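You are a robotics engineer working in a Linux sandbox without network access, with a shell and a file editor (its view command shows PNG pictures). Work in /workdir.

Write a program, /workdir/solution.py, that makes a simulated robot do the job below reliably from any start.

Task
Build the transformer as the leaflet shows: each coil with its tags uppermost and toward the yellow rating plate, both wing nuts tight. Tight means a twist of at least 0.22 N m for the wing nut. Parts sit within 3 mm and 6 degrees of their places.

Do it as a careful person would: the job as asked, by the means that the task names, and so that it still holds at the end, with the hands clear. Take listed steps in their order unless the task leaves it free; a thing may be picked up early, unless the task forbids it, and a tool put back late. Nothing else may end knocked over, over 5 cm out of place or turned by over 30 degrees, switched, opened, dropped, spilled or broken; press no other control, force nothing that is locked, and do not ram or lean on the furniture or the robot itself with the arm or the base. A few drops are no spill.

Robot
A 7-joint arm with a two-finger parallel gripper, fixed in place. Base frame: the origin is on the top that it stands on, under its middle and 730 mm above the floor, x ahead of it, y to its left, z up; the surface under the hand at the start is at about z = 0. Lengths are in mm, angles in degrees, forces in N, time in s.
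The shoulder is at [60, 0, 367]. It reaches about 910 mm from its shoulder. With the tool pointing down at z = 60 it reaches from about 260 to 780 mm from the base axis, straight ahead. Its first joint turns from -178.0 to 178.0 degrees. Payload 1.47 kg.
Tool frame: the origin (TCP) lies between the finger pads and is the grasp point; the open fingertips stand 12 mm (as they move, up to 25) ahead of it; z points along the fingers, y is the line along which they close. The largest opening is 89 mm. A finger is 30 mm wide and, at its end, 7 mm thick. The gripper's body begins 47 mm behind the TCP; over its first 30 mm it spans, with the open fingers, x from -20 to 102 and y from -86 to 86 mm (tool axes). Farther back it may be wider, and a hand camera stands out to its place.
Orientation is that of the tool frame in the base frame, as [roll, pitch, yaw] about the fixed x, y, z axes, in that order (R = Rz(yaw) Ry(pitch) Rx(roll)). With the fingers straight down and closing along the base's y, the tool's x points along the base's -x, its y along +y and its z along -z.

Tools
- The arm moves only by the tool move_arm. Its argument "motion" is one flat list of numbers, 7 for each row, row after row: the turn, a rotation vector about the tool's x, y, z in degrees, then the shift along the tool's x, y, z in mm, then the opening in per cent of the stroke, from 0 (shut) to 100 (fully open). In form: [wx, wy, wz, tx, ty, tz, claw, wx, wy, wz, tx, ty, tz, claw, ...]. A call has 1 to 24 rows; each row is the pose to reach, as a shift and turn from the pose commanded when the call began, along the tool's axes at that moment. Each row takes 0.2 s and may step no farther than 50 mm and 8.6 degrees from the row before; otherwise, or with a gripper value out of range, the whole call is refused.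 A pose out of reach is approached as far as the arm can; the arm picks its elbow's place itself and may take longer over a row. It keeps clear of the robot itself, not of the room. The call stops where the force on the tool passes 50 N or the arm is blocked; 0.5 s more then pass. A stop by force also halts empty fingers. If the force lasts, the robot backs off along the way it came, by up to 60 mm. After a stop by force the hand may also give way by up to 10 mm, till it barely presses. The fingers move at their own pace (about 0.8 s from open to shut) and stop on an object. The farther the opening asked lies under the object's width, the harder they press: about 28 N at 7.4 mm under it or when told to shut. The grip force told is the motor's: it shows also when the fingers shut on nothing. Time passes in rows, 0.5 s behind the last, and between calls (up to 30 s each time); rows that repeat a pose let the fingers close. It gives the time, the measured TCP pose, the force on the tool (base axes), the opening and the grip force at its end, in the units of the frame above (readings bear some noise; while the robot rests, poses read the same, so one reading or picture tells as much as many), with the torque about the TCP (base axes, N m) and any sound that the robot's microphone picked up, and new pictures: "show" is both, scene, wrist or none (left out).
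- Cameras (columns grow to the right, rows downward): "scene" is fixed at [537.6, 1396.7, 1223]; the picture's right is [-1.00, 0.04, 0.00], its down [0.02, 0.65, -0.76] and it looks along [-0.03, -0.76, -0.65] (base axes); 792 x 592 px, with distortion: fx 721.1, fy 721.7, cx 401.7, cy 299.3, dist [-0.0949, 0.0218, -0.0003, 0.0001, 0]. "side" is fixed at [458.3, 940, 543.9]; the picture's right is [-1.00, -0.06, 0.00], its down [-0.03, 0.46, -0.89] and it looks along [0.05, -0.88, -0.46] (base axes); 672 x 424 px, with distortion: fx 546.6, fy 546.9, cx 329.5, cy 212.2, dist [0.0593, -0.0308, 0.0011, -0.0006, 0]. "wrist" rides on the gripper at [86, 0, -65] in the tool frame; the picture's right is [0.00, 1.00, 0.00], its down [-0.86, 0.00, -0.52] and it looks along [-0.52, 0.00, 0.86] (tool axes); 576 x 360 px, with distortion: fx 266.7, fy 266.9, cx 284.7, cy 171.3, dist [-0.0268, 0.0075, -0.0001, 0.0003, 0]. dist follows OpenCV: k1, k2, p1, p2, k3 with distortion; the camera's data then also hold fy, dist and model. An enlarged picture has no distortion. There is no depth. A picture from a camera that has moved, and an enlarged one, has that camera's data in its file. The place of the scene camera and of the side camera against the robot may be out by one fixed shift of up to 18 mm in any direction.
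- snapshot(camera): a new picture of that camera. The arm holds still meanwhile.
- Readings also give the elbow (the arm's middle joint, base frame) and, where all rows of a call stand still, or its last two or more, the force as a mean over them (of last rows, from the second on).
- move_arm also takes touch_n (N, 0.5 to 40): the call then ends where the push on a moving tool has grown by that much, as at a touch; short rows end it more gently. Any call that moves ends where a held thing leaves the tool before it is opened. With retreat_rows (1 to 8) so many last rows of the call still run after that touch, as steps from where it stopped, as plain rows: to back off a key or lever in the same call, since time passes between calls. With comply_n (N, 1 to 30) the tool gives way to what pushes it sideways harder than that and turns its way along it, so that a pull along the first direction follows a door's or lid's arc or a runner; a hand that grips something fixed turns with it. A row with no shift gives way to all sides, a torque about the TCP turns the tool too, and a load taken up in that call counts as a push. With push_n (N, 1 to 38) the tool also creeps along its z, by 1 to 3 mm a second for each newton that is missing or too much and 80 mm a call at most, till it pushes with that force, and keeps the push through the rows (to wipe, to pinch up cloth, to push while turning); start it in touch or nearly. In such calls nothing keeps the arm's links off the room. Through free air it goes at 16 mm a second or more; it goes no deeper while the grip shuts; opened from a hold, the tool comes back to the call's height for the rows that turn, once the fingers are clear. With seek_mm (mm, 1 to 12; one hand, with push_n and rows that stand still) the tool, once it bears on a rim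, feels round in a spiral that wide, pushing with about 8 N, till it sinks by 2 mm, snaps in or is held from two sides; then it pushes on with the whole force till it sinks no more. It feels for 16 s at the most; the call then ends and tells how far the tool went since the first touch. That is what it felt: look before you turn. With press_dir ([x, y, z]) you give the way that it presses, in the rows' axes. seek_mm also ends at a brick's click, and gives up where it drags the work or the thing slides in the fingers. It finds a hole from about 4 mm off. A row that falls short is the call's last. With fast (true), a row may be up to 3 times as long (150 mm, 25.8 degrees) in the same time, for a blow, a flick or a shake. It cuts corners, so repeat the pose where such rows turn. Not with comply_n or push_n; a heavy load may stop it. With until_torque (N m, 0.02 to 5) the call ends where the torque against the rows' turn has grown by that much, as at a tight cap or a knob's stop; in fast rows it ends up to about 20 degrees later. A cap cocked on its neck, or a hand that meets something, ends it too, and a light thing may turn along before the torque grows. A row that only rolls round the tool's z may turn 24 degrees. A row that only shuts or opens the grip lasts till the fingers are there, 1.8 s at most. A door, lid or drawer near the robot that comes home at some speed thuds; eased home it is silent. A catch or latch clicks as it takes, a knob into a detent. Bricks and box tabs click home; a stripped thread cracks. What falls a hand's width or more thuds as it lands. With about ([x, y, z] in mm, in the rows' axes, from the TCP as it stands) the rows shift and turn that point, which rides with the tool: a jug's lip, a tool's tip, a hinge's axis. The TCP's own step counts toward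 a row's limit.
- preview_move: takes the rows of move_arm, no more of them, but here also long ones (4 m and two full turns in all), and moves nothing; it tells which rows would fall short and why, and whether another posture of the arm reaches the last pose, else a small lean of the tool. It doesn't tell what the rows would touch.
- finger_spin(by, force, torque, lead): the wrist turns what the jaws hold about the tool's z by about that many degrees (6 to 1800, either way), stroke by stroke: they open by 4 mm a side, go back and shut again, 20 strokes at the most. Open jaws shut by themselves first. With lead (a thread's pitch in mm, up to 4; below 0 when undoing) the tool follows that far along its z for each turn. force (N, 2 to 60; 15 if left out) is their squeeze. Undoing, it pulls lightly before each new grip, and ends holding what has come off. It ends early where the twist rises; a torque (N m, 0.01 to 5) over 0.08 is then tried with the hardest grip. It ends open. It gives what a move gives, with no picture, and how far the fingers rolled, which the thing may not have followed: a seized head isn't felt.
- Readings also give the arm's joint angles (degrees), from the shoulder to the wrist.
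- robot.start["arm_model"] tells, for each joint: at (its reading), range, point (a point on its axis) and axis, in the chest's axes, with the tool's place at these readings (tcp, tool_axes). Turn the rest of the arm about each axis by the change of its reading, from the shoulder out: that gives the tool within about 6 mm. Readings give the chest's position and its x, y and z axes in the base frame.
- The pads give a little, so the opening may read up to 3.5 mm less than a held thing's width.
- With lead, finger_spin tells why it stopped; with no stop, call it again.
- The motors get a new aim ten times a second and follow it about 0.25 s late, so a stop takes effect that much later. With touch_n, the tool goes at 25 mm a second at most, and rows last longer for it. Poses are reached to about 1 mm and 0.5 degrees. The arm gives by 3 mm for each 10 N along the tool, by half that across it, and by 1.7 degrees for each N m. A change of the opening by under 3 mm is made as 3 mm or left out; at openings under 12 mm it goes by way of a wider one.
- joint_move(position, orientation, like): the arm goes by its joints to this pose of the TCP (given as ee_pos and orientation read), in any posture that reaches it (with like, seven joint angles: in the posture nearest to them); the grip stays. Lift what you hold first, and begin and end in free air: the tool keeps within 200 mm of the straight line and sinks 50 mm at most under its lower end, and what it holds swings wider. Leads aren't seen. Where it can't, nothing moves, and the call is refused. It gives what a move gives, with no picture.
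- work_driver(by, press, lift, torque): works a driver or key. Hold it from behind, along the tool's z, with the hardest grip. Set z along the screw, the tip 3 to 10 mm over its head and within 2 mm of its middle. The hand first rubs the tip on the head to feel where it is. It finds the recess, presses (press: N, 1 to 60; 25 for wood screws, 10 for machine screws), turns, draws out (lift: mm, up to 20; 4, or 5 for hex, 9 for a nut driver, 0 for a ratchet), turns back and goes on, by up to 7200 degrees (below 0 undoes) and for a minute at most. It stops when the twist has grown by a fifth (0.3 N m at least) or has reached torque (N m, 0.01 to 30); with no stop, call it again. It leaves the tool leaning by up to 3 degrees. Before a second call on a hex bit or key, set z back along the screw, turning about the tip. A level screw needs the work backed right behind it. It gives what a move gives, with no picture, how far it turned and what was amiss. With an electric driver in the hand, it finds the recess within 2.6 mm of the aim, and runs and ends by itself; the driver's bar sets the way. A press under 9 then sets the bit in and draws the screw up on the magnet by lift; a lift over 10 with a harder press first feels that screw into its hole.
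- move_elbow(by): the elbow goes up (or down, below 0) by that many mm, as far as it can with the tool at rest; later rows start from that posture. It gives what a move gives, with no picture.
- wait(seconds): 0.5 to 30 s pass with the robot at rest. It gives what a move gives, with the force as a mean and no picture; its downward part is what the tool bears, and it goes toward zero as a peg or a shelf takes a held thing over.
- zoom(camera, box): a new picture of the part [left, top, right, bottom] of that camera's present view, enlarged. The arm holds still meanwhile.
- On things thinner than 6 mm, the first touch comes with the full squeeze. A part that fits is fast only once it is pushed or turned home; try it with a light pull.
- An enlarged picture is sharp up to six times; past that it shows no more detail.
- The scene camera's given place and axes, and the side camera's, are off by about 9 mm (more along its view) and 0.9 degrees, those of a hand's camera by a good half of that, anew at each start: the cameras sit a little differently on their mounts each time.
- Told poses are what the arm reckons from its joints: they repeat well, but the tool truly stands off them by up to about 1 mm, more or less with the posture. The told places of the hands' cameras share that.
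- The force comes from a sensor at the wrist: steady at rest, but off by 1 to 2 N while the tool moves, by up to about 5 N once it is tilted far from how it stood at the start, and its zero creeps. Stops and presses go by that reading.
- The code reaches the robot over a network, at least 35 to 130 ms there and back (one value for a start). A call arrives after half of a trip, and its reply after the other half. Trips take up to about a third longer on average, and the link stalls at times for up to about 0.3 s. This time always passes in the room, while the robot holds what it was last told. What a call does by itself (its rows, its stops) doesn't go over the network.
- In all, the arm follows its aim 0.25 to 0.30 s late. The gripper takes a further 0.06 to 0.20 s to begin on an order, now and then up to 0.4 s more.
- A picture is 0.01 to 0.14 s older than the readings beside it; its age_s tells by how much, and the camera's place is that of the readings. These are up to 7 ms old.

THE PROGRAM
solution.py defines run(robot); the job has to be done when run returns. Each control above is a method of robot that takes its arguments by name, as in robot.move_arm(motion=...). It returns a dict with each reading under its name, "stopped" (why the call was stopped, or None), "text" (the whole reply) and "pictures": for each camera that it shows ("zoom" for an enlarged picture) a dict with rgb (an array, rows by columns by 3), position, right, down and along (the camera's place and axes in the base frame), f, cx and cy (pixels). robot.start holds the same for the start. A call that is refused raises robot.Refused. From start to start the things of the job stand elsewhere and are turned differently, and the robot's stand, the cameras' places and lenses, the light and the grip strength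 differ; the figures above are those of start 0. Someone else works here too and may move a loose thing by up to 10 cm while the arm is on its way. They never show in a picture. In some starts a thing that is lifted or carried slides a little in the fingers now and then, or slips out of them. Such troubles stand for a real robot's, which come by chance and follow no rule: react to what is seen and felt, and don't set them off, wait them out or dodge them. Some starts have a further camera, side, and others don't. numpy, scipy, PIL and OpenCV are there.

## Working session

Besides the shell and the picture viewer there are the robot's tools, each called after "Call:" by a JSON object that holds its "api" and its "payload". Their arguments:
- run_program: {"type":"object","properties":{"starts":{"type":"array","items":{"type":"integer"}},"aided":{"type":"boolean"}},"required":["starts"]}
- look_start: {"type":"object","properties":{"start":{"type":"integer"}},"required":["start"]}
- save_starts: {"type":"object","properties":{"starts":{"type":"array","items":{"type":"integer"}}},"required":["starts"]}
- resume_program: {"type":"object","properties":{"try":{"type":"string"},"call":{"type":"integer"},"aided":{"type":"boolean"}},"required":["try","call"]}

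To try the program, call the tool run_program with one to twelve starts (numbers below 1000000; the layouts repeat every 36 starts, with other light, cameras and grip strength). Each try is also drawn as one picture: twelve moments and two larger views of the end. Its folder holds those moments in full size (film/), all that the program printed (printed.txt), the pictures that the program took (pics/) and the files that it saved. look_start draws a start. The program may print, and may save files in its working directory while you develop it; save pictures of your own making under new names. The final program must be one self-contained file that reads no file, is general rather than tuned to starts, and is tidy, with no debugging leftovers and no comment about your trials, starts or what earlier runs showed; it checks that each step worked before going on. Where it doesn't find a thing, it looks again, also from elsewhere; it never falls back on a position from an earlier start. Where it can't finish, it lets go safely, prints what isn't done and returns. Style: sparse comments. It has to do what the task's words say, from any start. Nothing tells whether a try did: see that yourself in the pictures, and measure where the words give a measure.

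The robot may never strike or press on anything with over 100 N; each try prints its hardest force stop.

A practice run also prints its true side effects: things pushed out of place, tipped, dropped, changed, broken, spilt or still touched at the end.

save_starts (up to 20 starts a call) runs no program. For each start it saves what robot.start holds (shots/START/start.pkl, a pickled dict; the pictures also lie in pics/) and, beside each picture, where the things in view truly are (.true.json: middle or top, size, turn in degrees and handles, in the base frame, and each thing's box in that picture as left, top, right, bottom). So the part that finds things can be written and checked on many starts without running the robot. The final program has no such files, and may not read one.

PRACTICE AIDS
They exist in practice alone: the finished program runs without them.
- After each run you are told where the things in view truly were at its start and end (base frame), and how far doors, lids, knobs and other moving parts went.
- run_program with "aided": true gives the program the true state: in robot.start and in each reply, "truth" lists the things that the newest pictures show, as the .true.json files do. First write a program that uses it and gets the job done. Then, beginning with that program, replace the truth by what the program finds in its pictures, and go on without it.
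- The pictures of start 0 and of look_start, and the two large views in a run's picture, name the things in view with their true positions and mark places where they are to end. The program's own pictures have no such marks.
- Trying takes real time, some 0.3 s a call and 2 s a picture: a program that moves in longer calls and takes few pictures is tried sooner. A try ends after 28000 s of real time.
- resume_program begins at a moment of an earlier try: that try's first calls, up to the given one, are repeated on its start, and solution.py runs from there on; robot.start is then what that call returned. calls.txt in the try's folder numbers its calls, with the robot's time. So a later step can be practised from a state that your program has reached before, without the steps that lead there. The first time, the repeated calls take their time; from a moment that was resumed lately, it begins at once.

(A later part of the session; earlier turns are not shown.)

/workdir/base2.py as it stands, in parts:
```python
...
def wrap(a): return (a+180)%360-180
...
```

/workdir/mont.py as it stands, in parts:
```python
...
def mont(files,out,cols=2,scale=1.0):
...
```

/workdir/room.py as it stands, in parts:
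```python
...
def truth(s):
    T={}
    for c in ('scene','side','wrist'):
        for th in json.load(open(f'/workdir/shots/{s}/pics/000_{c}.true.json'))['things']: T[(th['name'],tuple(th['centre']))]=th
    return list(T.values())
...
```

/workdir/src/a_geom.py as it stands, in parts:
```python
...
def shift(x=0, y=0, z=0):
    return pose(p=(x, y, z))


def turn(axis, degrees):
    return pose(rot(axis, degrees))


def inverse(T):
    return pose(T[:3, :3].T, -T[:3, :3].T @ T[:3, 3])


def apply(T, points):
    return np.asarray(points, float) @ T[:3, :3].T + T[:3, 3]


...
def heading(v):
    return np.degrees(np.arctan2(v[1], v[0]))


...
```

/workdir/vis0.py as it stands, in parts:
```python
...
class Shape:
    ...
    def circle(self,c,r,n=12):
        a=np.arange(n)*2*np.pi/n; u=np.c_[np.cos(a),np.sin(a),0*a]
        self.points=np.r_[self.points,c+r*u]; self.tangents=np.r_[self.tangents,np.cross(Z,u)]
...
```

View /workdir/start0/pics/000_scene.png

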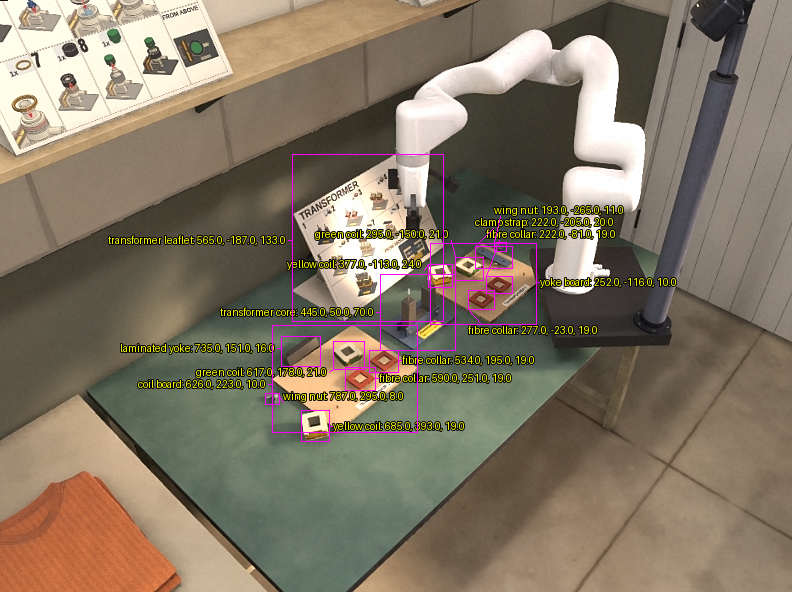

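```bash
cd /workdir && cat explib.py explib2.py grip.py room.py mont.py; head -60 tab.txt; cat tab.py
```

```text
import numpy as np, cv2, pickle, time
from scipy.spatial.transform import Rotation as Rot
def rpy(o): return Rot.from_euler('xyz',o,degrees=True).as_matrix()
def rv(v): return Rot.from_rotvec(np.radians(v)).as_matrix()
def down(yaw):
    c,s=np.cos(np.radians(yaw)),np.sin(np.radians(yaw))
    return np.array([[-c,-s,0],[-s,c,0],[0,0,-1.]])
CAMP=np.array([86,0,-65.]); CAMA=np.array([-0.5197,0,0.8544])
class A:
    def __init__(s,robot):
        s.r=robot; s.last=robot.start; s.g=100; s.log=[]
        s.upd(robot.start); s.cp,s.cR=s.p.copy(),s.R.copy()
    def upd(s,r):
        if 'ee_pos' in r:
            s.last=r; s.p=np.array(r['ee_pos'],float); s.R=rpy(r['orientation'])
    def go(s,p,R,g=None,step=40,**kw):
        if g is None: g=s.g
        p=np.array(p,float)
        while True:
            d=s.cR.T@(p-s.cp); w=Rot.from_matrix(s.cR.T@R).as_rotvec(degrees=True)
            n=int(max(1,np.ceil(np.linalg.norm(d)/step),np.ceil(np.linalg.norm(w)/8)))
            m=min(n,24); rows=[]
            for i in range(1,m+1): rows+=[*(w*i/n),*(d*i/n),g]
            r=s.r.move_arm(motion=[float(x) for x in rows],**kw); s.upd(r); s.g=g
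            s.cp=s.cp+s.cR@d*m/n; s.cR=s.cR@rv(w*m/n)
            e=np.linalg.norm(s.p-s.cp); ea=np.degrees(Rot.from_matrix(s.cR.T@s.R).magnitude())
            print('go',np.round(s.cp,1),'err',np.round(s.p-s.cp,2),round(ea,2),r['stopped'],r['joint angles'],r['width'],r['time_s'])
            if r['stopped'] or e>3 or ea>2:
                print(r['text']); s.cp,s.cR=s.p.copy(),s.R.copy(); return r
            if m==n: return r
    def snap(s,cam,tag=''):
        r=s.r.snapshot(camera=cam); p=r['pictures'][cam]; s.log.append(dict(tag=tag,cam=cam,pic=p,p=s.p,R=s.R,width=s.last['width'],truth=r.get('truth'))); return p
    def zoom(s,cam,box,tag=''):
        r=s.r.zoom(camera=cam,box=[int(b) for b in box]); p=r['pictures']['zoom']; s.log.append(dict(tag=tag,cam=cam,pic=p,p=s.p,R=s.R,width=s.last['width'],truth=r.get('truth'))); return p
    def zoomat(s,cam,P,rad,tag=''):
        if cam=='wrist':
            c=s.p+s.R@CAMP; al=s.R@CAMA; ri=s.R[:,1]; dn=np.cross(al,ri); f,cx,cy=266.7,284.7,171.3; W,H=576,360
        else:
            q=s.r.start['pictures'][cam]; c,al,ri,dn,f,cx,cy=[q[k] for k in('position','along','right','down','f','cx','cy')]; H,W=q['rgb'].shape[:2]
        d=np.array(P)-c; z=d@al; u=cx+f*(d@ri)/z; v=cy+f*(d@dn)/z; h=max(f*rad/z,H/12)
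        return s.zoom(cam,[max(0,u-h),max(0,v-h),min(W,u+h),min(H,v+h)],tag)
    def view(s,P,yaw,elev,dist):
        # camera looks at P, heading yaw, elevation elev below horizontal
        R=down(yaw)@rv([0,elev-58.69,0])
        c=np.array(P)-dist*(R@CAMA)
        return s.go(c-R@CAMP,R)
    def save(s,name='log.pkl'): pickle.dump(s.log,open(name,'wb'))
def jm(a,p,R):
    Q=ik(np.array(p,float),R)
    if not len(Q): return False
    q0=np.array(a.last['joint angles']); e=fk(Q)[2]
    cost=-e[:,2]+0.3*np.abs(Q-q0).sum(1)+1000*(np.abs(Q[:,2])>100)
    q=Q[np.argmin(cost)]
    try: r=a.r.joint_move(position=[float(x) for x in p],orientation=[float(x) for x in Rot.from_matrix(R).as_euler('xyz',degrees=True)],like=[float(x) for x in q])
    except a.r.Refused as e:
        print('refused',e); return False
    t0=a.last['time_s']; a.upd(r); a.cp,a.cR=np.array(p,float),R.copy()
    print('jm',np.round(p),np.round(a.p-p,2),round(np.degrees(Rot.from_matrix(R.T@a.R).magnitude()),2),np.round(q),r['joint angles'],r['stopped'],round(r['time_s']-t0,1))
    return True
def jview(a,P,yaw,elev,dist):
    R=down(yaw)@rv([0,elev-58.69,0]); c=np.array(P)-dist*(R@CAMA); p=c-R@CAMP
    if p[2]<60: print('low'); return False
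    if not len(ik(p,R)): print('noik'); return False
    if np.linalg.norm(p-a.p)>120 or np.degrees(Rot.from_matrix(R.T@a.R).magnitude())>50:
        a.go(a.cp+[0,0,max(0,230-a.cp[2])],a.cR)
        if not jm(a,p+[0,0,max(0,230-p[2])],R) and not jm(a,p+[0,0,60],R): return False
        a.go(p,R); return True
    return jm(a,p,R)
from room import *
def tip(w): return np.sqrt(55**2-(w/2-8.94)**2)-30.04
def boxes(w):
    h,t=w/2,tip(w); B=[]
    for x,y0,y1,z0,z1 in ((15,h,h+7,t-40,t),(8.5,h+7,h+13,t-40,t-6),(14,h-2,h+17,t-54,t-36),(7,h+13,h+30,t-68,t-44),(6,h+25,h+42,t-92,t-58)):
        B+=[(-x,x,y0,y1,z0,z1),(-x,x,-y1,-y0,z0,z1)]
    B+=[(-22,22,-50,50,-77,-47),(-36,36,-55,55,-150,-77),(-50,-25,-15,15,-125,-80),(-40,40,-40,40,-250,-150),(70,112,-16,16,-95,-55),(30,85,-6,6,-125,-75)]
    return B
L=pickle.load(open('runs/005_start0/log.pkl','rb')); ims=[]
import sys
off=np.array([float(x) for x in sys.argv[1:4]])
for i in (0,4,10,12):
    l=L[i]; im=cv2.resize(l['pic']['rgb'][...,::-1],None,fx=1.4,fy=1.4); im=(255*(im/255.)**0.55).astype(np.uint8); T=pose(l['R'],l['p']+off)
    for b in boxes(l['width']):
        C=corners(b[0::2],b[1::2]); uv=proj(l['pic'],apply(T,C))*1.4
        for a in range(8):
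            for k in (1,2,4):
                if a&k==0: cv2.line(im,tuple(uv[a].astype(int)),tuple(uv[a|k].astype(int)),(0,255,0),1)
    ims.append(im[:,60:900])
mont(ims,'v/b.png',2)
from vis0 import *
import pickle,json
from mont import mont
def proj(c,P):
    d=np.atleast_2d(P)-c['position']; z=d@c['along']; x=d@c['right']/z; y=d@c['down']/z
    if 'dist' in c:
        k1,k2,p1,p2,k3=c['dist']; r2=x*x+y*y; k=1+k1*r2+k2*r2*r2
        x,y=x*k+2*p1*x*y+p2*(r2+2*x*x),y*k+p1*(r2+2*y*y)+2*p2*x*y
    return np.c_[c['cx']+c['f']*x,c['cy']+c.get('fy',c['f'])*y]
def truth(s):
    T={}
    for c in ('scene','side','wrist'):
        for th in json.load(open(f'/workdir/shots/{s}/pics/000_{c}.true.json'))['things']: T[(th['name'],tuple(th['centre']))]=th
    return list(T.values())
if __name__=='__main__':
  ims=[]
  for s,cam in ((0,'scene'),(35,'side'),(3,'side'),(31,'side'),(12,'side'),(17,'side')):
    c=pickle.load(open(f'shots/{s}/start.pkl','rb'))['pictures'][cam]; co=[t for t in truth(s) if 'core' in t['name']][0]
    T=shift(*co['centre'][:2])@turn(2,co['yaw']); im=c['rgb'][:424,:672,::-1].copy()
    for v,z,col in ((430,0,(0,0,255)),(200,600,(0,255,0)),(430,600,(255,0,0)),(-270,0,(0,255,255))):
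        uv=proj(c,apply(T,[(u,v,z) for u in range(-700,701,50)]))
        for p in uv: cv2.circle(im,(int(p[0]),int(p[1])),2,col,-1)
    ims.append(im); print(s,apply(inverse(T),[0,0,0]))
  mont(ims,'v/a.png',3,0.9)
import sys,cv2,numpy as np
def mont(files,out,cols=2,scale=1.0):
    ims=[cv2.imread(f) if isinstance(f,str) else f for f in files]
    ims=[cv2.resize(i,None,fx=scale,fy=scale,interpolation=cv2.INTER_CUBIC if scale>1 else cv2.INTER_AREA) for i in ims]
    h=max(i.shape[0] for i in ims); w=max(i.shape[1] for i in ims)
    rows=(len(ims)+cols-1)//cols
    M=np.zeros((rows*h,cols*w,3),np.uint8)
    for k,i in enumerate(ims):
        M[(k//cols)*h:(k//cols)*h+i.shape[0],(k%cols)*w:(k%cols)*w+i.shape[1]]=i
    cv2.imwrite(out,M)
if __name__=='__main__':
    mont(sys.argv[4:],sys.argv[1],int(sys.argv[2]),float(sys.argv[3]))
== start 0 [461.4, -33.4, 277.1] ['scene', 'wrist', 'side'] 16
   clamp strap [222.0, -205.0, 20.0] r=302 [112.0, 30.0, 5.0] -43.0 0 [17.0, 22.0] 
   coil board [626.0, 223.0, 10.0] r=664 [260.0, 220.0, 20.0] -135.0 0 [0.0, 20.0] 
   green coil [295.0, -150.0, 21.0] r=330 [50.0, 61.0, 24.0] -133.0 0 [9.0, 33.0] 
   green coil [617.0, 178.0, 21.0] r=642 [50.0, 61.0, 24.0] -144.0 0 [9.0, 33.0] 
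   laminated yoke [735.0, 151.0, 16.0] r=750 [97.0, 25.0, 24.0] 48.0 21 [0.0, 31.0] 
   transformer core [445.0, 50.0, 70.0] r=447 [160.0, 110.0, 141.0] -135.0 0 [0.0, 141.0] 
   transformer leaflet [565.0, -187.0, 133.0] r=595 [420.0, 193.0, 265.0] -132.0 0 [0.0, 265.0] 
   wing nut [193.0, -265.0, 11.0] r=327 [38.0, 15.0, 21.0] -160.0 0 [0.0, 21.0] 
   wing nut [787.0, 295.0, 8.0] r=840 [38.0, 15.0, 21.0] 141.0 90 [0.0, 15.0] 
   yellow coil [377.0, -113.0, 24.0] r=393 [50.0, 61.0, 30.0] -167.0 0 [9.0, 39.0] 
   yellow coil [685.0, 393.0, 19.0] r=789 [50.0, 61.0, 30.0] -172.0 8 [-1.0, 40.0] 
   yoke board [252.0, -116.0, 10.0] r=277 [260.0, 220.0, 20.0] -133.0 0 [0.0, 20.0] 
== start 1 [379.9, 94.7, 371.3] ['scene', 'wrist', 'side'] 15
   clamp strap [298.0, -131.0, 20.0] r=325 [112.0, 30.0, 5.0] -6.0 0 [17.0, 22.0] 
   green coil [321.0, -43.0, 21.0] r=323 [50.0, 61.0, 24.0] -96.0 0 [9.0, 33.0] 
   green coil [390.0, 678.0, 12.0] r=782 [50.0, 61.0, 24.0] 120.0 0 [0.0, 24.0] 
   laminated yoke [202.0, 640.0, 19.0] r=671 [97.0, 25.0, 24.0] -37.0 10 [0.0, 37.0] 
   transformer core [280.0, 250.0, 70.0] r=375 [160.0, 110.0, 141.0] -90.0 0 [0.0, 141.0] 
   transformer leaflet [563.0, 365.0, 133.0] r=670 [420.0, 193.0, 265.0] -88.0 0 [0.0, 265.0] 
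   wing nut [390.0, -48.0, 7.0] r=392 [38.0, 15.0, 21.0] -137.0 88 [-6.0, 21.0] 
   wing nut [408.0, 558.0, 8.0] r=691 [38.0, 15.0, 21.0] 92.0 90 [0.0, 15.0] 
   yellow coil [351.0, 24.0, 24.0] r=351 [50.0, 61.0, 30.0] 83.0 0 [9.0, 39.0] 
   yellow coil [385.0, 480.0, 24.0] r=615 [50.0, 61.0, 30.0] -174.0 0 [9.0, 39.0] 
   yoke board [267.0, -43.0, 10.0] r=270 [260.0, 220.0, 20.0] -96.0 0 [0.0, 20.0] 
== start 2 [453.5, 91.9, 268.2] ['scene', 'wrist', 'side'] 14
   clamp strap [99.0, -361.0, 20.0] r=374 [112.0, 30.0, 5.0] -45.0 0 [17.0, 22.0] 
   coil board [484.0, 81.0, 10.0] r=490 [260.0, 220.0, 20.0] -135.0 0 [0.0, 20.0] 
   green coil [173.0, -307.0, 21.0] r=352 [50.0, 61.0, 24.0] -135.0 0 [9.0, 33.0] 
   green coil [567.0, 200.0, 19.0] r=601 [50.0, 61.0, 24.0] -29.0 11 [0.0, 38.0] 
   laminated yoke [643.0, 97.0, 21.0] r=650 [97.0, 25.0, 24.0] 25.0 0 [9.0, 33.0] 
   transformer core [304.0, -92.0, 70.0] r=317 [160.0, 110.0, 141.0] -135.0 0 [0.0, 141.0] 
   wing nut [98.0, -446.0, 8.0] r=456 [38.0, 15.0, 21.0] 150.0 90 [0.0, 15.0] 
   wing nut [487.0, 139.0, 17.0] r=506 [38.0, 15.0, 21.0] 122.0 90 [9.0, 24.0] 
   yellow coil [278.0, -301.0, 21.0] r=409 [50.0, 61.0, 30.0] -127.0 11 [0.0, 43.0] 
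   yellow coil [572.0, -18.0, 20.0] r=572 [50.0, 61.0, 30.0] 97.0 10 [-1.0, 42.0] 
== start 3 [134.3, -403.8, 274.1] ['scene', 'wrist', 'side'] 15
   clamp strap [99.0, -361.0, 20.0] r=374 [112.0, 30.0, 5.0] -45.0 0 [17.0, 22.0] 
   green coil [173.0, -307.0, 21.0] r=352 [50.0, 61.0, 24.0] -135.0 0 [9.0, 33.0] 
   green coil [595.0, 75.0, 21.0] r=599 [50.0, 61.0, 24.0] 58.0 0 [9.0, 33.0] 
   laminated yoke [578.0, 196.0, 21.0] r=610 [97.0, 25.0, 24.0] 59.0 0 [9.0, 33.0] 
   transformer core [304.0, -92.0, 70.0] r=317 [160.0, 110.0, 141.0] -135.0 0 [0.0, 141.0] 
   transformer leaflet [387.0, -365.0, 133.0] r=531 [420.0, 193.0, 265.0] -141.0 0 [0.0, 265.0] 
   wing nut [25.0, -286.0, 20.0] r=287 [38.0, 15.0, 21.0] -135.0 0 [9.0, 30.0] 
   wing nut [393.0, 151.0, 8.0] r=421 [38.0, 15.0, 21.0] -59.0 86 [-6.0, 22.0] 
   yellow coil [39.0, -437.0, 15.0] r=438 [50.0, 61.0, 30.0] 27.0 0 [0.0, 30.0] 
   yellow coil [500.0, 29.0, 24.0] r=500 [50.0, 61.0, 30.0] -91.0 0 [9.0, 39.0] 
   yoke board [131.0, -272.0, 10.0] r=301 [260.0, 220.0, 20.0] -135.0 0 [0.0, 20.0] 
== start 4 [311.2, -216.4, 340.7] ['scene', 'wrist', 'side'] 15
   clamp strap [109.0, -312.0, 20.0] r=330 [112.0, 30.0, 5.0] -46.0 0 [17.0, 22.0] 
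   green coil [184.0, -260.0, 21.0] r=318 [50.0, 61.0, 24.0] -136.0 0 [9.0, 33.0] 
   green coil [669.0, 227.0, 12.0] r=706 [50.0, 61.0, 24.0] 149.0 0 [0.0, 24.0] 
   laminated yoke [685.0, 103.0, 18.0] r=692 [97.0, 25.0, 24.0] -104.0 10 [0.0, 36.0] 
   transformer core [339.0, -57.0, 70.0] r=343 [160.0, 110.0, 141.0] -135.0 0 [0.0, 141.0] 
   transformer leaflet [536.0, -285.0, 133.0] r=607 [420.0, 193.0, 265.0] -136.0 0 [0.0, 265.0] 
   wing nut [67.0, -389.0, 8.0] r=394 [38.0, 15.0, 21.0] -72.0 90 [0.0, 15.0] 
   wing nut [533.0, 295.0, 8.0] r=609 [38.0, 15.0, 21.0] -7.0 90 [0.0, 15.0] 
   yellow coil [241.0, -205.0, 24.0] r=316 [50.0, 61.0, 30.0] -136.0 0 [9.0, 39.0] 
   yellow coil [545.0, -30.0, 22.0] r=545 [50.0, 61.0, 30.0] 1.0 13 [-2.0, 45.0] 
   yoke board [142.0, -224.0, 10.0] r=265 [260.0, 220.0, 20.0] -136.0 0 [0.0, 20.0] 
import json,glob,pickle,numpy as np
for s in range(36):
    T={}
    for c in ('scene','side','wrist'):
        try: t=json.load(open(f'shots/{s}/pics/000_{c}.true.json'))
        except Exception as e: continue
        for th in t['things']:
            T[(th['name'],tuple(th['centre']))]=th
    d=pickle.load(open(f'shots/{s}/start.pkl','rb'))
    print('== start',s,d['ee_pos'],list(d['pictures'].keys()),len(T))
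    for k in sorted(T):
        th=T[k]
        if th['name'] in('fibre collar',) and th['tilt']==0 and th['centre'][2]==19: continue
        print('  ',th['name'],th['centre'],'r=%d'%np.hypot(*th['centre'][:2]),th['size'],th['yaw'],th['tilt'],th['foot_top_z'],{a:b for a,b in th.items() if a not in('name','centre','size','yaw','tilt','foot_top_z','box')} or '')
```

```bash
cd /workdir && python3 -c "
import pickle,cv2
from mont import mont
L=pickle.load(open('runs/006_start0/log.pkl','rb'))
print([(i,l['tag'],l['cam'],l['pic']['rgb'].shape[:2]) for i,l in enumerate(L)])
ims=[l['pic']['rgb'][...,::-1] for l in L]
mont(ims[:24],'v/a.png',4,0.85)
L=pickle.load(open('runs/005_start0/log.pkl','rb'))
print([(i,l['tag'],l['cam'],l['pic']['rgb'].shape[:2]) for i,l in enumerate(L)])
L=pickle.load(open('runs/007_start0/log.pkl','rb'))
print([(i,l['tag'],l['cam'],l['pic']['rgb'].shape[:2]) for i,l in enumerate(L)])
ims=[l['pic']['rgb'][...,::-1] for l in L]
mont(ims[:24],'v/b.png',4,0.85)
"; cat shots/0/pics/000_wrist.true.json | head -50
```

```text
[(0, 'yoke', 'wrist', (358, 576)), (1, 'yoke', 'wrist', (358, 576)), (2, 'green', 'wrist', (358, 576)), (3, 'green', 'wrist', (358, 576)), (4, 'green', 'wrist', (358, 576)), (5, 'green', 'wrist', (358, 576)), (6, 'green', 'wrist', (358, 576)), (7, 'yellow', 'wrist', (358, 576)), (8, 'yellow', 'wrist', (358, 576)), (9, 'collar', 'wrist', (358, 576)), (10, 'collar', 'wrist', (358, 576)), (11, 'strap', 'wrist', (358, 576)), (12, 'strap', 'wrist', (358, 576)), (13, 'strap', 'wrist', (358, 576)), (14, 'nutup', 'wrist', (358, 576)), (15, 'nutup', 'wrist', (358, 576)), (16, 'nutup', 'wrist', (358, 576)), (17, 'nutup', 'wrist', (358, 576)), (18, 'nutup', 'wrist', (358, 576))]
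[(0, 'grip100', 'side', (422, 672)), (1, 'grip100', 'wrist', (360, 576)), (2, 'grip80', 'side', (422, 672)), (3, 'grip80', 'wrist', (360, 576)), (4, 'grip60', 'side', (422, 672)), (5, 'grip60', 'wrist', (360, 576)), (6, 'grip40', 'side', (422, 672)), (7, 'grip40', 'wrist', (360, 576)), (8, 'grip20', 'side', (422, 672)), (9, 'grip20', 'wrist', (360, 576)), (10, 'grip0', 'side', (422, 672)), (11, 'grip0', 'wrist', (360, 576)), (12, 'gripside', 'side', (422, 672)), (13, 'gripunder', 'side', (422, 672)), (14, 'core', 'wrist', (358, 576)), (15, 'coretop', 'wrist', (358, 576)), (16, 'core', 'wrist', (358, 576)), (17, 'coretop', 'wrist', (358, 576)), (18, 'core', 'wrist', (358, 576)), (19, 'coretop', 'wrist', (358, 576)), (20, 'core', 'wrist', (358, 576)), (21, 'coretop', 'wrist', (358, 576)), (22, 'core', 'wrist', (358, 576)), (23, 'coretop', 'wrist', (358, 576)), (24, 'core', 'wrist', (358, 576)), (25, 'coretop', 'wrist', (358, 576)), (26, 'core', 'wrist', (358, 576)), (27, 'coretop', 'wrist', (358, 576)), (28, 'plate', 'wrist', (360, 576)), (29, 'plate', 'wrist', (360, 576))]
[(0, 'pre', 'wrist', (358, 576)), (1, 'held', 'wrist', (358, 576)), (2, 'hover', 'wrist', (358, 576)), (3, 'hover', 'side', (422, 672)), (4, 'touch', 'wrist', (358, 576)), (5, 'turned', 'side', (422, 672)), (6, 'pulled', 'side', (422, 672))]
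{"time_s": 0.0, "things": [{"name": "fibre collar", "centre": [534.0, 195.0, 19.0], "size": [48.0, 48.0, 6.0], "yaw": -135.0, "tilt": 0, "foot_top_z": [16.0, 22.0], "box": [429, 126, 480, 173]}, {"name": "fibre collar", "centre": [590.0, 251.0, 19.0], "size": [48.0, 48.0, 6.0], "yaw": -135.0, "tilt": 0, "foot_top_z": [16.0, 22.0], "box": [457, 164, 504, 205]}, {"name": "yellow coil", "centre": [685.0, 393.0, 19.0], "size": [50.0, 61.0, 30.0], "yaw": -172.0, "tilt": 8, "foot_top_z": [-1.0, 40.0], "box": [513, 214, 576, 252]}, {"name": "green coil", "centre": [617.0, 178.0, 21.0], "size": [50.0, 61.0, 24.0], "yaw": -144.0, "tilt": 0, "foot_top_z": [9.0, 33.0], "box": [397, 179, 454, 226]}, {"name": "fibre collar", "centre": [277.0, -23.0, 19.0], "size": [48.0, 48.0, 6.0], "yaw": -133.0, "tilt": 0, "foot_top_z": [16.0, 22.0]}, {"name": "fibre collar", "centre": [222.0, -81.0, 19.0], "size": [48.0, 48.0, 6.0], "yaw": -133.0, "tilt": 0, "foot_top_z": [16.0, 22.0]}, {"name": "yellow coil", "centre": [377.0, -113.0, 24.0], "size": [50.0, 61.0, 30.0], "yaw": -167.0, "tilt": 0, "foot_top_z": [9.0, 39.0], "box": [159, -21, 238, 50]}, {"name": "green coil", "centre": [295.0, -150.0, 21.0], "size": [50.0, 61.0, 24.0], "yaw": -133.0, "tilt": 0, "foot_top_z": [9.0, 33.0]}, {"name": "laminated yoke", "centre": [735.0, 151.0, 16.0], "size": [97.0, 25.0, 24.0], "yaw": 48.0, "tilt": 21, "foot_top_z": [0.0, 31.0], "box": [367, 233, 399, 267]}, {"name": "clamp strap", "centre": [222.0, -205.0, 20.0], "size": [112.0, 30.0, 5.0], "yaw": -43.0, "tilt": 0, "foot_top_z": [17.0, 22.0]}, {"name": "wing nut", "centre": [787.0, 295.0, 8.0], "size": [38.0, 15.0, 21.0], "yaw": 141.0, "tilt": 90, "foot_top_z": [0.0, 15.0], "box": [451, 262, 471, 276]}, {"name": "wing nut", "centre": [193.0, -265.0, 11.0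], "size": [38.0, 15.0, 21.0], "yaw": -160.0, "tilt": 0, "foot_top_z": [0.0, 21.0]}, {"name": "transformer core", "centre": [445.0, 50.0, 70.0], "size": [160.0, 110.0, 141.0], "yaw": -135.0, "tilt": 0, "foot_top_z": [0.0, 141.0], "box": [273, -16, 428, 151]}, {"name": "transformer leaflet", "centre": [565.0, -187.0, 133.0], "size": [420.0, 193.0, 265.0], "yaw": -132.0, "tilt": 0, "foot_top_z": [0.0, 265.0], "box": [-20, -11, 327, 363]}, {"name": "yoke board", "centre": [252.0, -116.0, 10.0], "size": [260.0, 220.0, 20.0], "yaw": -133.0, "tilt": 0, "foot_top_z": [0.0, 20.0], "box": [141, -21, 290, 59]}, {"name": "coil board", "centre": [626.0, 223.0, 10.0], "size": [260.0, 220.0, 20.0], "yaw": -135.0, "tilt": 0, "foot_top_z": [0.0, 20.0], "box": [341, 87, 551, 267]}]}
```

View /workdir/v/a.png

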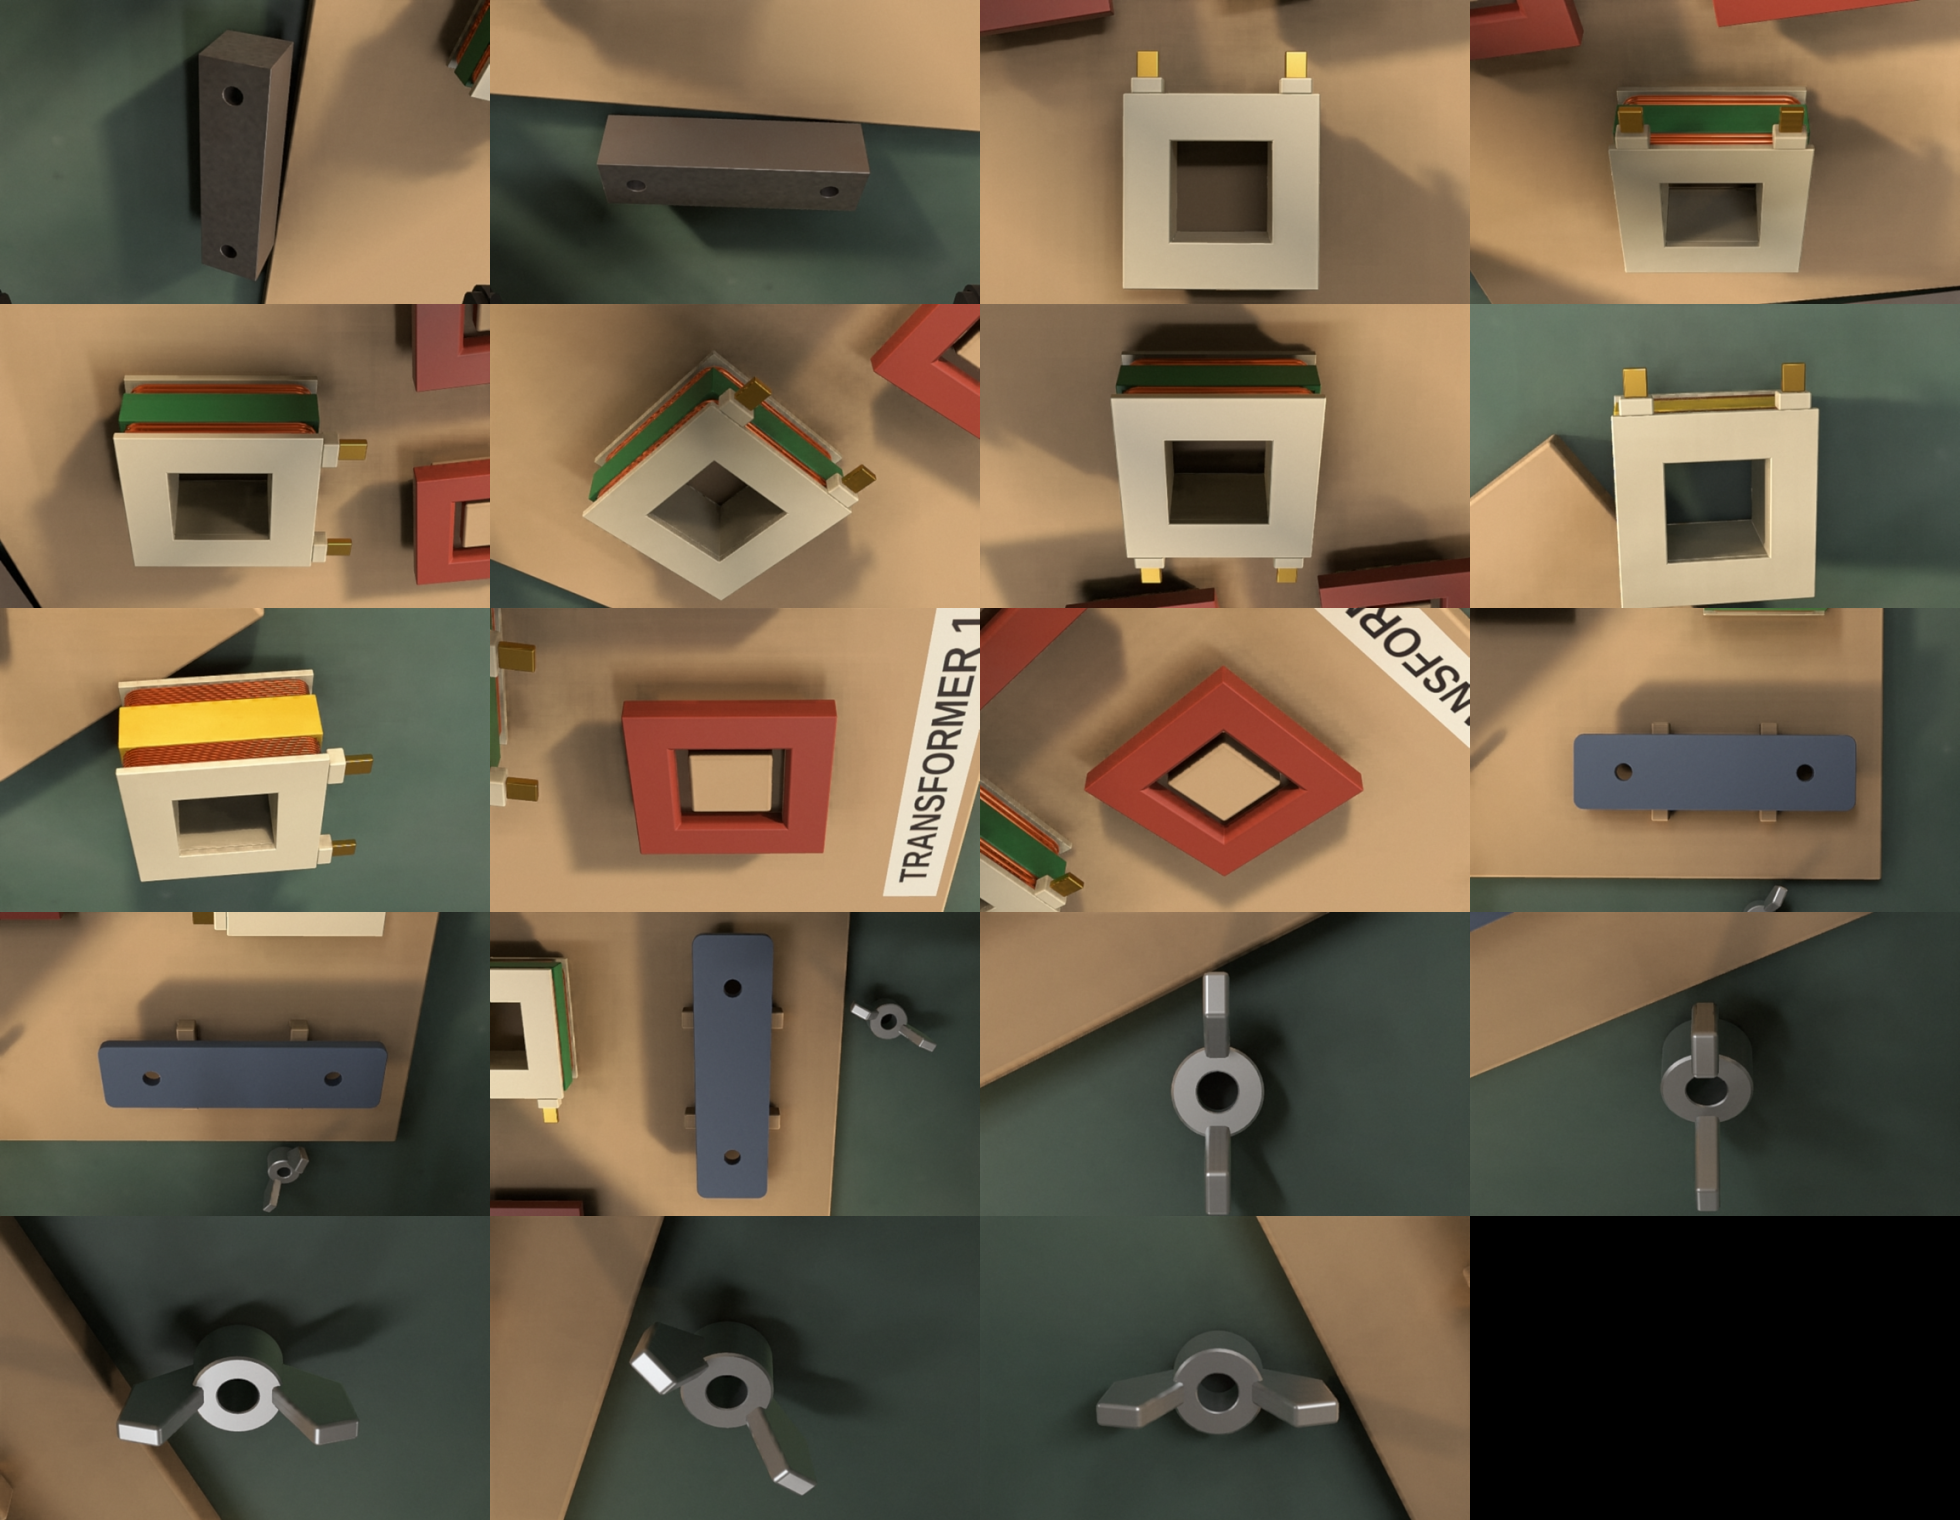

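View /workdir/v/b.png

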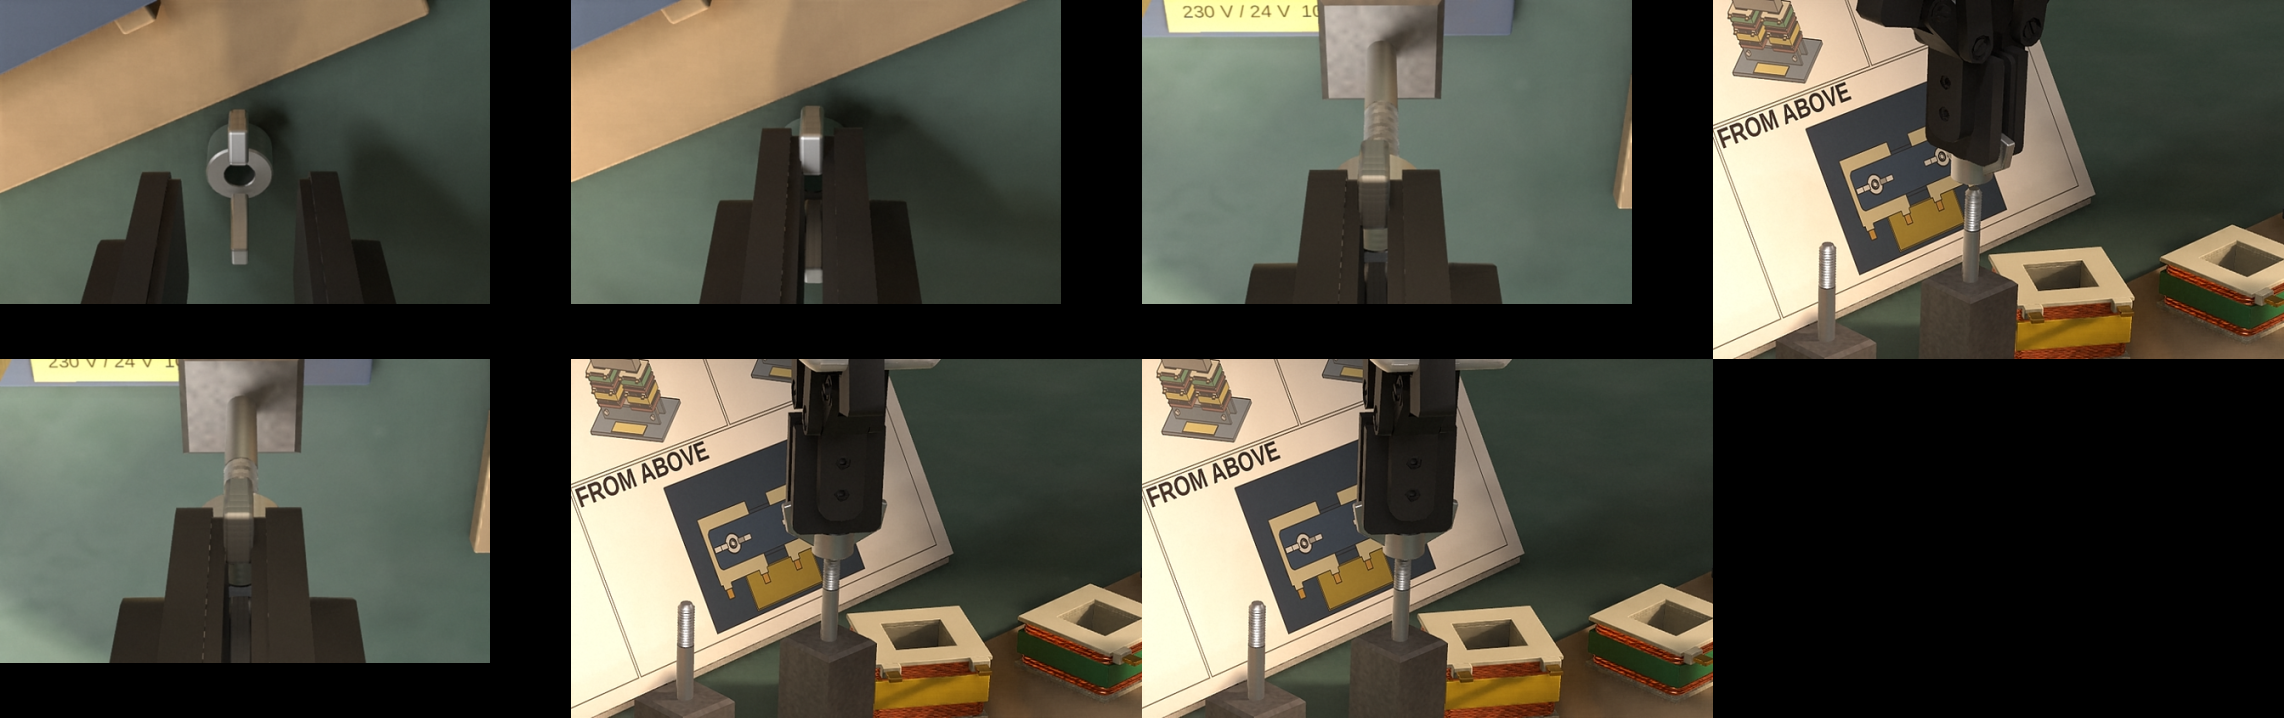

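```bash
cd /workdir && cat > stats.py <<'E'
from room import *
np.set_printoptions(precision=0,suppress=True,linewidth=170)
import matplotlib
E
python3 -c "import matplotlib" ; cat > stats.py <<'E'
from room import *
np.set_printoptions(precision=0,suppress=True,linewidth=170)
im=np.full((900,1500,3),255,np.uint8)
def px(p): return (int(750+p[0]),int(480-p[1]))
col={'wing nut':(0,0,0),'green coil':(0,160,0),'yellow coil':(0,200,220),'laminated yoke':(120,60,120),'clamp strap':(255,0,0),'fibre collar':(0,0,255)}
for s in range(36):
    th=truth(s); co=[t for t in th if 'core' in t['name']][0]; T=inverse(shift(*co['centre'][:2])@turn(2,co['yaw']))
    d=pickle.load(open(f'shots/{s}/start.pkl','rb'))
    out=[s,'core b,r',round(heading(np.array(co['centre'])-(60,0,0))),round(np.hypot(co['centre'][0]-60,co['centre'][1])),'yaw',co['yaw'],'hand b',round(heading(np.array(d['ee_pos'])-(60,0,0))),apply(T,d['ee_pos']),'sh',apply(T,[60,0,0])[:2]]
    cv2.circle(im,px(apply(T,[60,0,0])),6,(128,128,128),1)
    for t in sorted(th,key=lambda t:t['name']):
        p=apply(T,t['centre'])
        if t['name'] in col: cv2.circle(im,px(p),4,col[t['name']],-1)
        elif 'core' not in t['name']:
            out+=[t['name'][:4],p[:2],wrap(t['yaw']-co['yaw'])]
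            B=T@shift(*t['centre'][:2])@turn(2,t['yaw']); a,b=np.array(t['size'][:2])/2
            cv2.polylines(im,[np.array([px(q) for q in apply(B,[(a,b,0),(-a,b,0),(-a,-b,0),(a,-b,0)])])],True,(200,200,200),1)
    print(*out)
cv2.imwrite('v/a.png',im)
for s in (0,3,11,30,31,12):
    th=truth(s)
    for b in th:
        if 'board' in b['name']:
            B=inverse(shift(*b['centre'][:2])@turn(2,b['yaw']))
            print(s,b['name'],[(t['name'][-6:],apply(B,t['centre']).round().tolist()) for t in th if t['name'] in col and np.all(np.abs(apply(B,t['centre'])[:2])<(130,110)) and t['name'] in('fibre collar','clamp strap','wing nut')])
E
python3 stats.py
```

```text
0 core b,r 7 388 yaw -135.0 hand b -5 [ 47.  71. 277.] sh [ 308. -237.] coil [-250.    6.] 0.0 tran [ 83. 252.] 3.0 yoke [254. -19.] 2.0
1 core b,r 49 333 yaw -90.0 hand b 16 [155. 100. 371.] sh [ 250. -220.] tran [-115.  283.] 2.0 yoke [293. -13.] -6.0
2 core b,r -21 261 yaw -135.0 hand b 13 [-236.  -24.  268.] sh [ 107. -238.] coil [-250.    5.] 0.0
3 core b,r -21 261 yaw -135.0 hand b -80 [340. 100. 274.] sh [ 107. -238.] tran [134. 252.] -6.0 yoke [250.   5.] 0.0
4 core b,r -12 285 yaw -135.0 hand b -41 [132.  93. 341.] sh [ 157. -238.] tran [ 22. 301.] -1.0 yoke [257. -21.] -1.0
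5 core b,r -21 261 yaw -135.0 hand b 3 [-193.   31.  276.] sh [ 107. -238.] coil [-250.    5.] 0.0 tran [-71. 273.] 6.0
6 core b,r -4 316 yaw -135.0 hand b 35 [-269. -155.  297.] sh [ 208. -238.] coil [-250.    5.] 0.0
7 core b,r -4 316 yaw -135.0 hand b -50 [246. 181. 311.] sh [ 208. -238.] tran [117. 266.] -6.0 yoke [264. -19.] 4.0
8 core b,r 9 319 yaw -135.0 hand b -37 [207. 172. 312.] sh [ 258. -187.] tran [117. 291.] 1.0 yoke [250.   6.] 0.0
9 core b,r -5 245 yaw -135.0 hand b -3 [-106.  103.  366.] sh [ 158. -187.] coil [-251.   15.] 1.0 tran [ 45. 287.] -4.0
10 core b,r 2 350 yaw -135.0 hand b -37 [205. 152. 276.] sh [ 257. -238.] tran [-37. 281.] -2.0 yoke [250.   5.] 0.0
11 core b,r -4 316 yaw -135.0 hand b -15 [  5. 113. 281.] sh [ 208. -238.] coil [-250.    5.] 0.0 tran [ 48. 269.] -1.0 yoke [254.   6.] -7.0
12 core b,r -44 403 yaw -180.0 hand b -84 [237. 208. 329.] sh [ 290. -280.] tran [ -8. 280.] 0.0 yoke [250.   5.] 0.0
13 core b,r 7 388 yaw -135.0 hand b -33 [215. 201. 273.] sh [ 308. -237.] tran [ -6. 277.] 1.0 yoke [296.  13.] 3.0
14 core b,r -12 285 yaw -135.0 hand b -21 [ -7. 137. 338.] sh [ 157. -238.] coil [-264.   18.] -4.0 tran [-71. 291.] 2.0 yoke [260.  15.] 1.0
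15 core b,r 9 319 yaw -135.0 hand b 0 [-63. 130. 315.] sh [ 258. -187.] coil [-257.   10.] -1.0 tran [-20. 280.] 0.0
16 core b,r -44 403 yaw -180.0 hand b -60 [ 98.  58. 317.] sh [ 290. -280.] tran [ 30. 284.] 0.0 yoke [250.   5.] 0.0
17 core b,r 49 333 yaw -90.0 hand b 48 [-87.  89. 264.] sh [ 250. -220.] coil [-250.    5.] 0.0 tran [-93. 260.] -5.0 yoke [248. -19.] 1.0
18 core b,r -44 403 yaw 180.0 hand b -70 [156.  88. 327.] sh [ 290. -280.] tran [-14. 281.] -4.0 yoke [250.   5.] 0.0
19 core b,r 9 319 yaw -135.0 hand b 21 [-104.  -27.  359.] sh [ 258. -187.] coil [-261.   13.] -3.0 tran [  8. 291.] -1.0Traceback (most recent call last):
  File "<string>", line 1, in <module>
    import matplotlib
ModuleNotFoundError: No module named 'matplotlib'
Traceback (most recent call last):
  File "/workdir/stats.py", line 7, in <module>
    th=truth(s); co=[t for t in th if 'core' in t['name']][0]; T=inverse(shift(*co['centre'][:2])@turn(2,co['yaw']))
                    ~~~~~~~~~~~~~~~~~~~~~~~~~~~~~~~~~~~~~~^^^
IndexError: list index out of range
```

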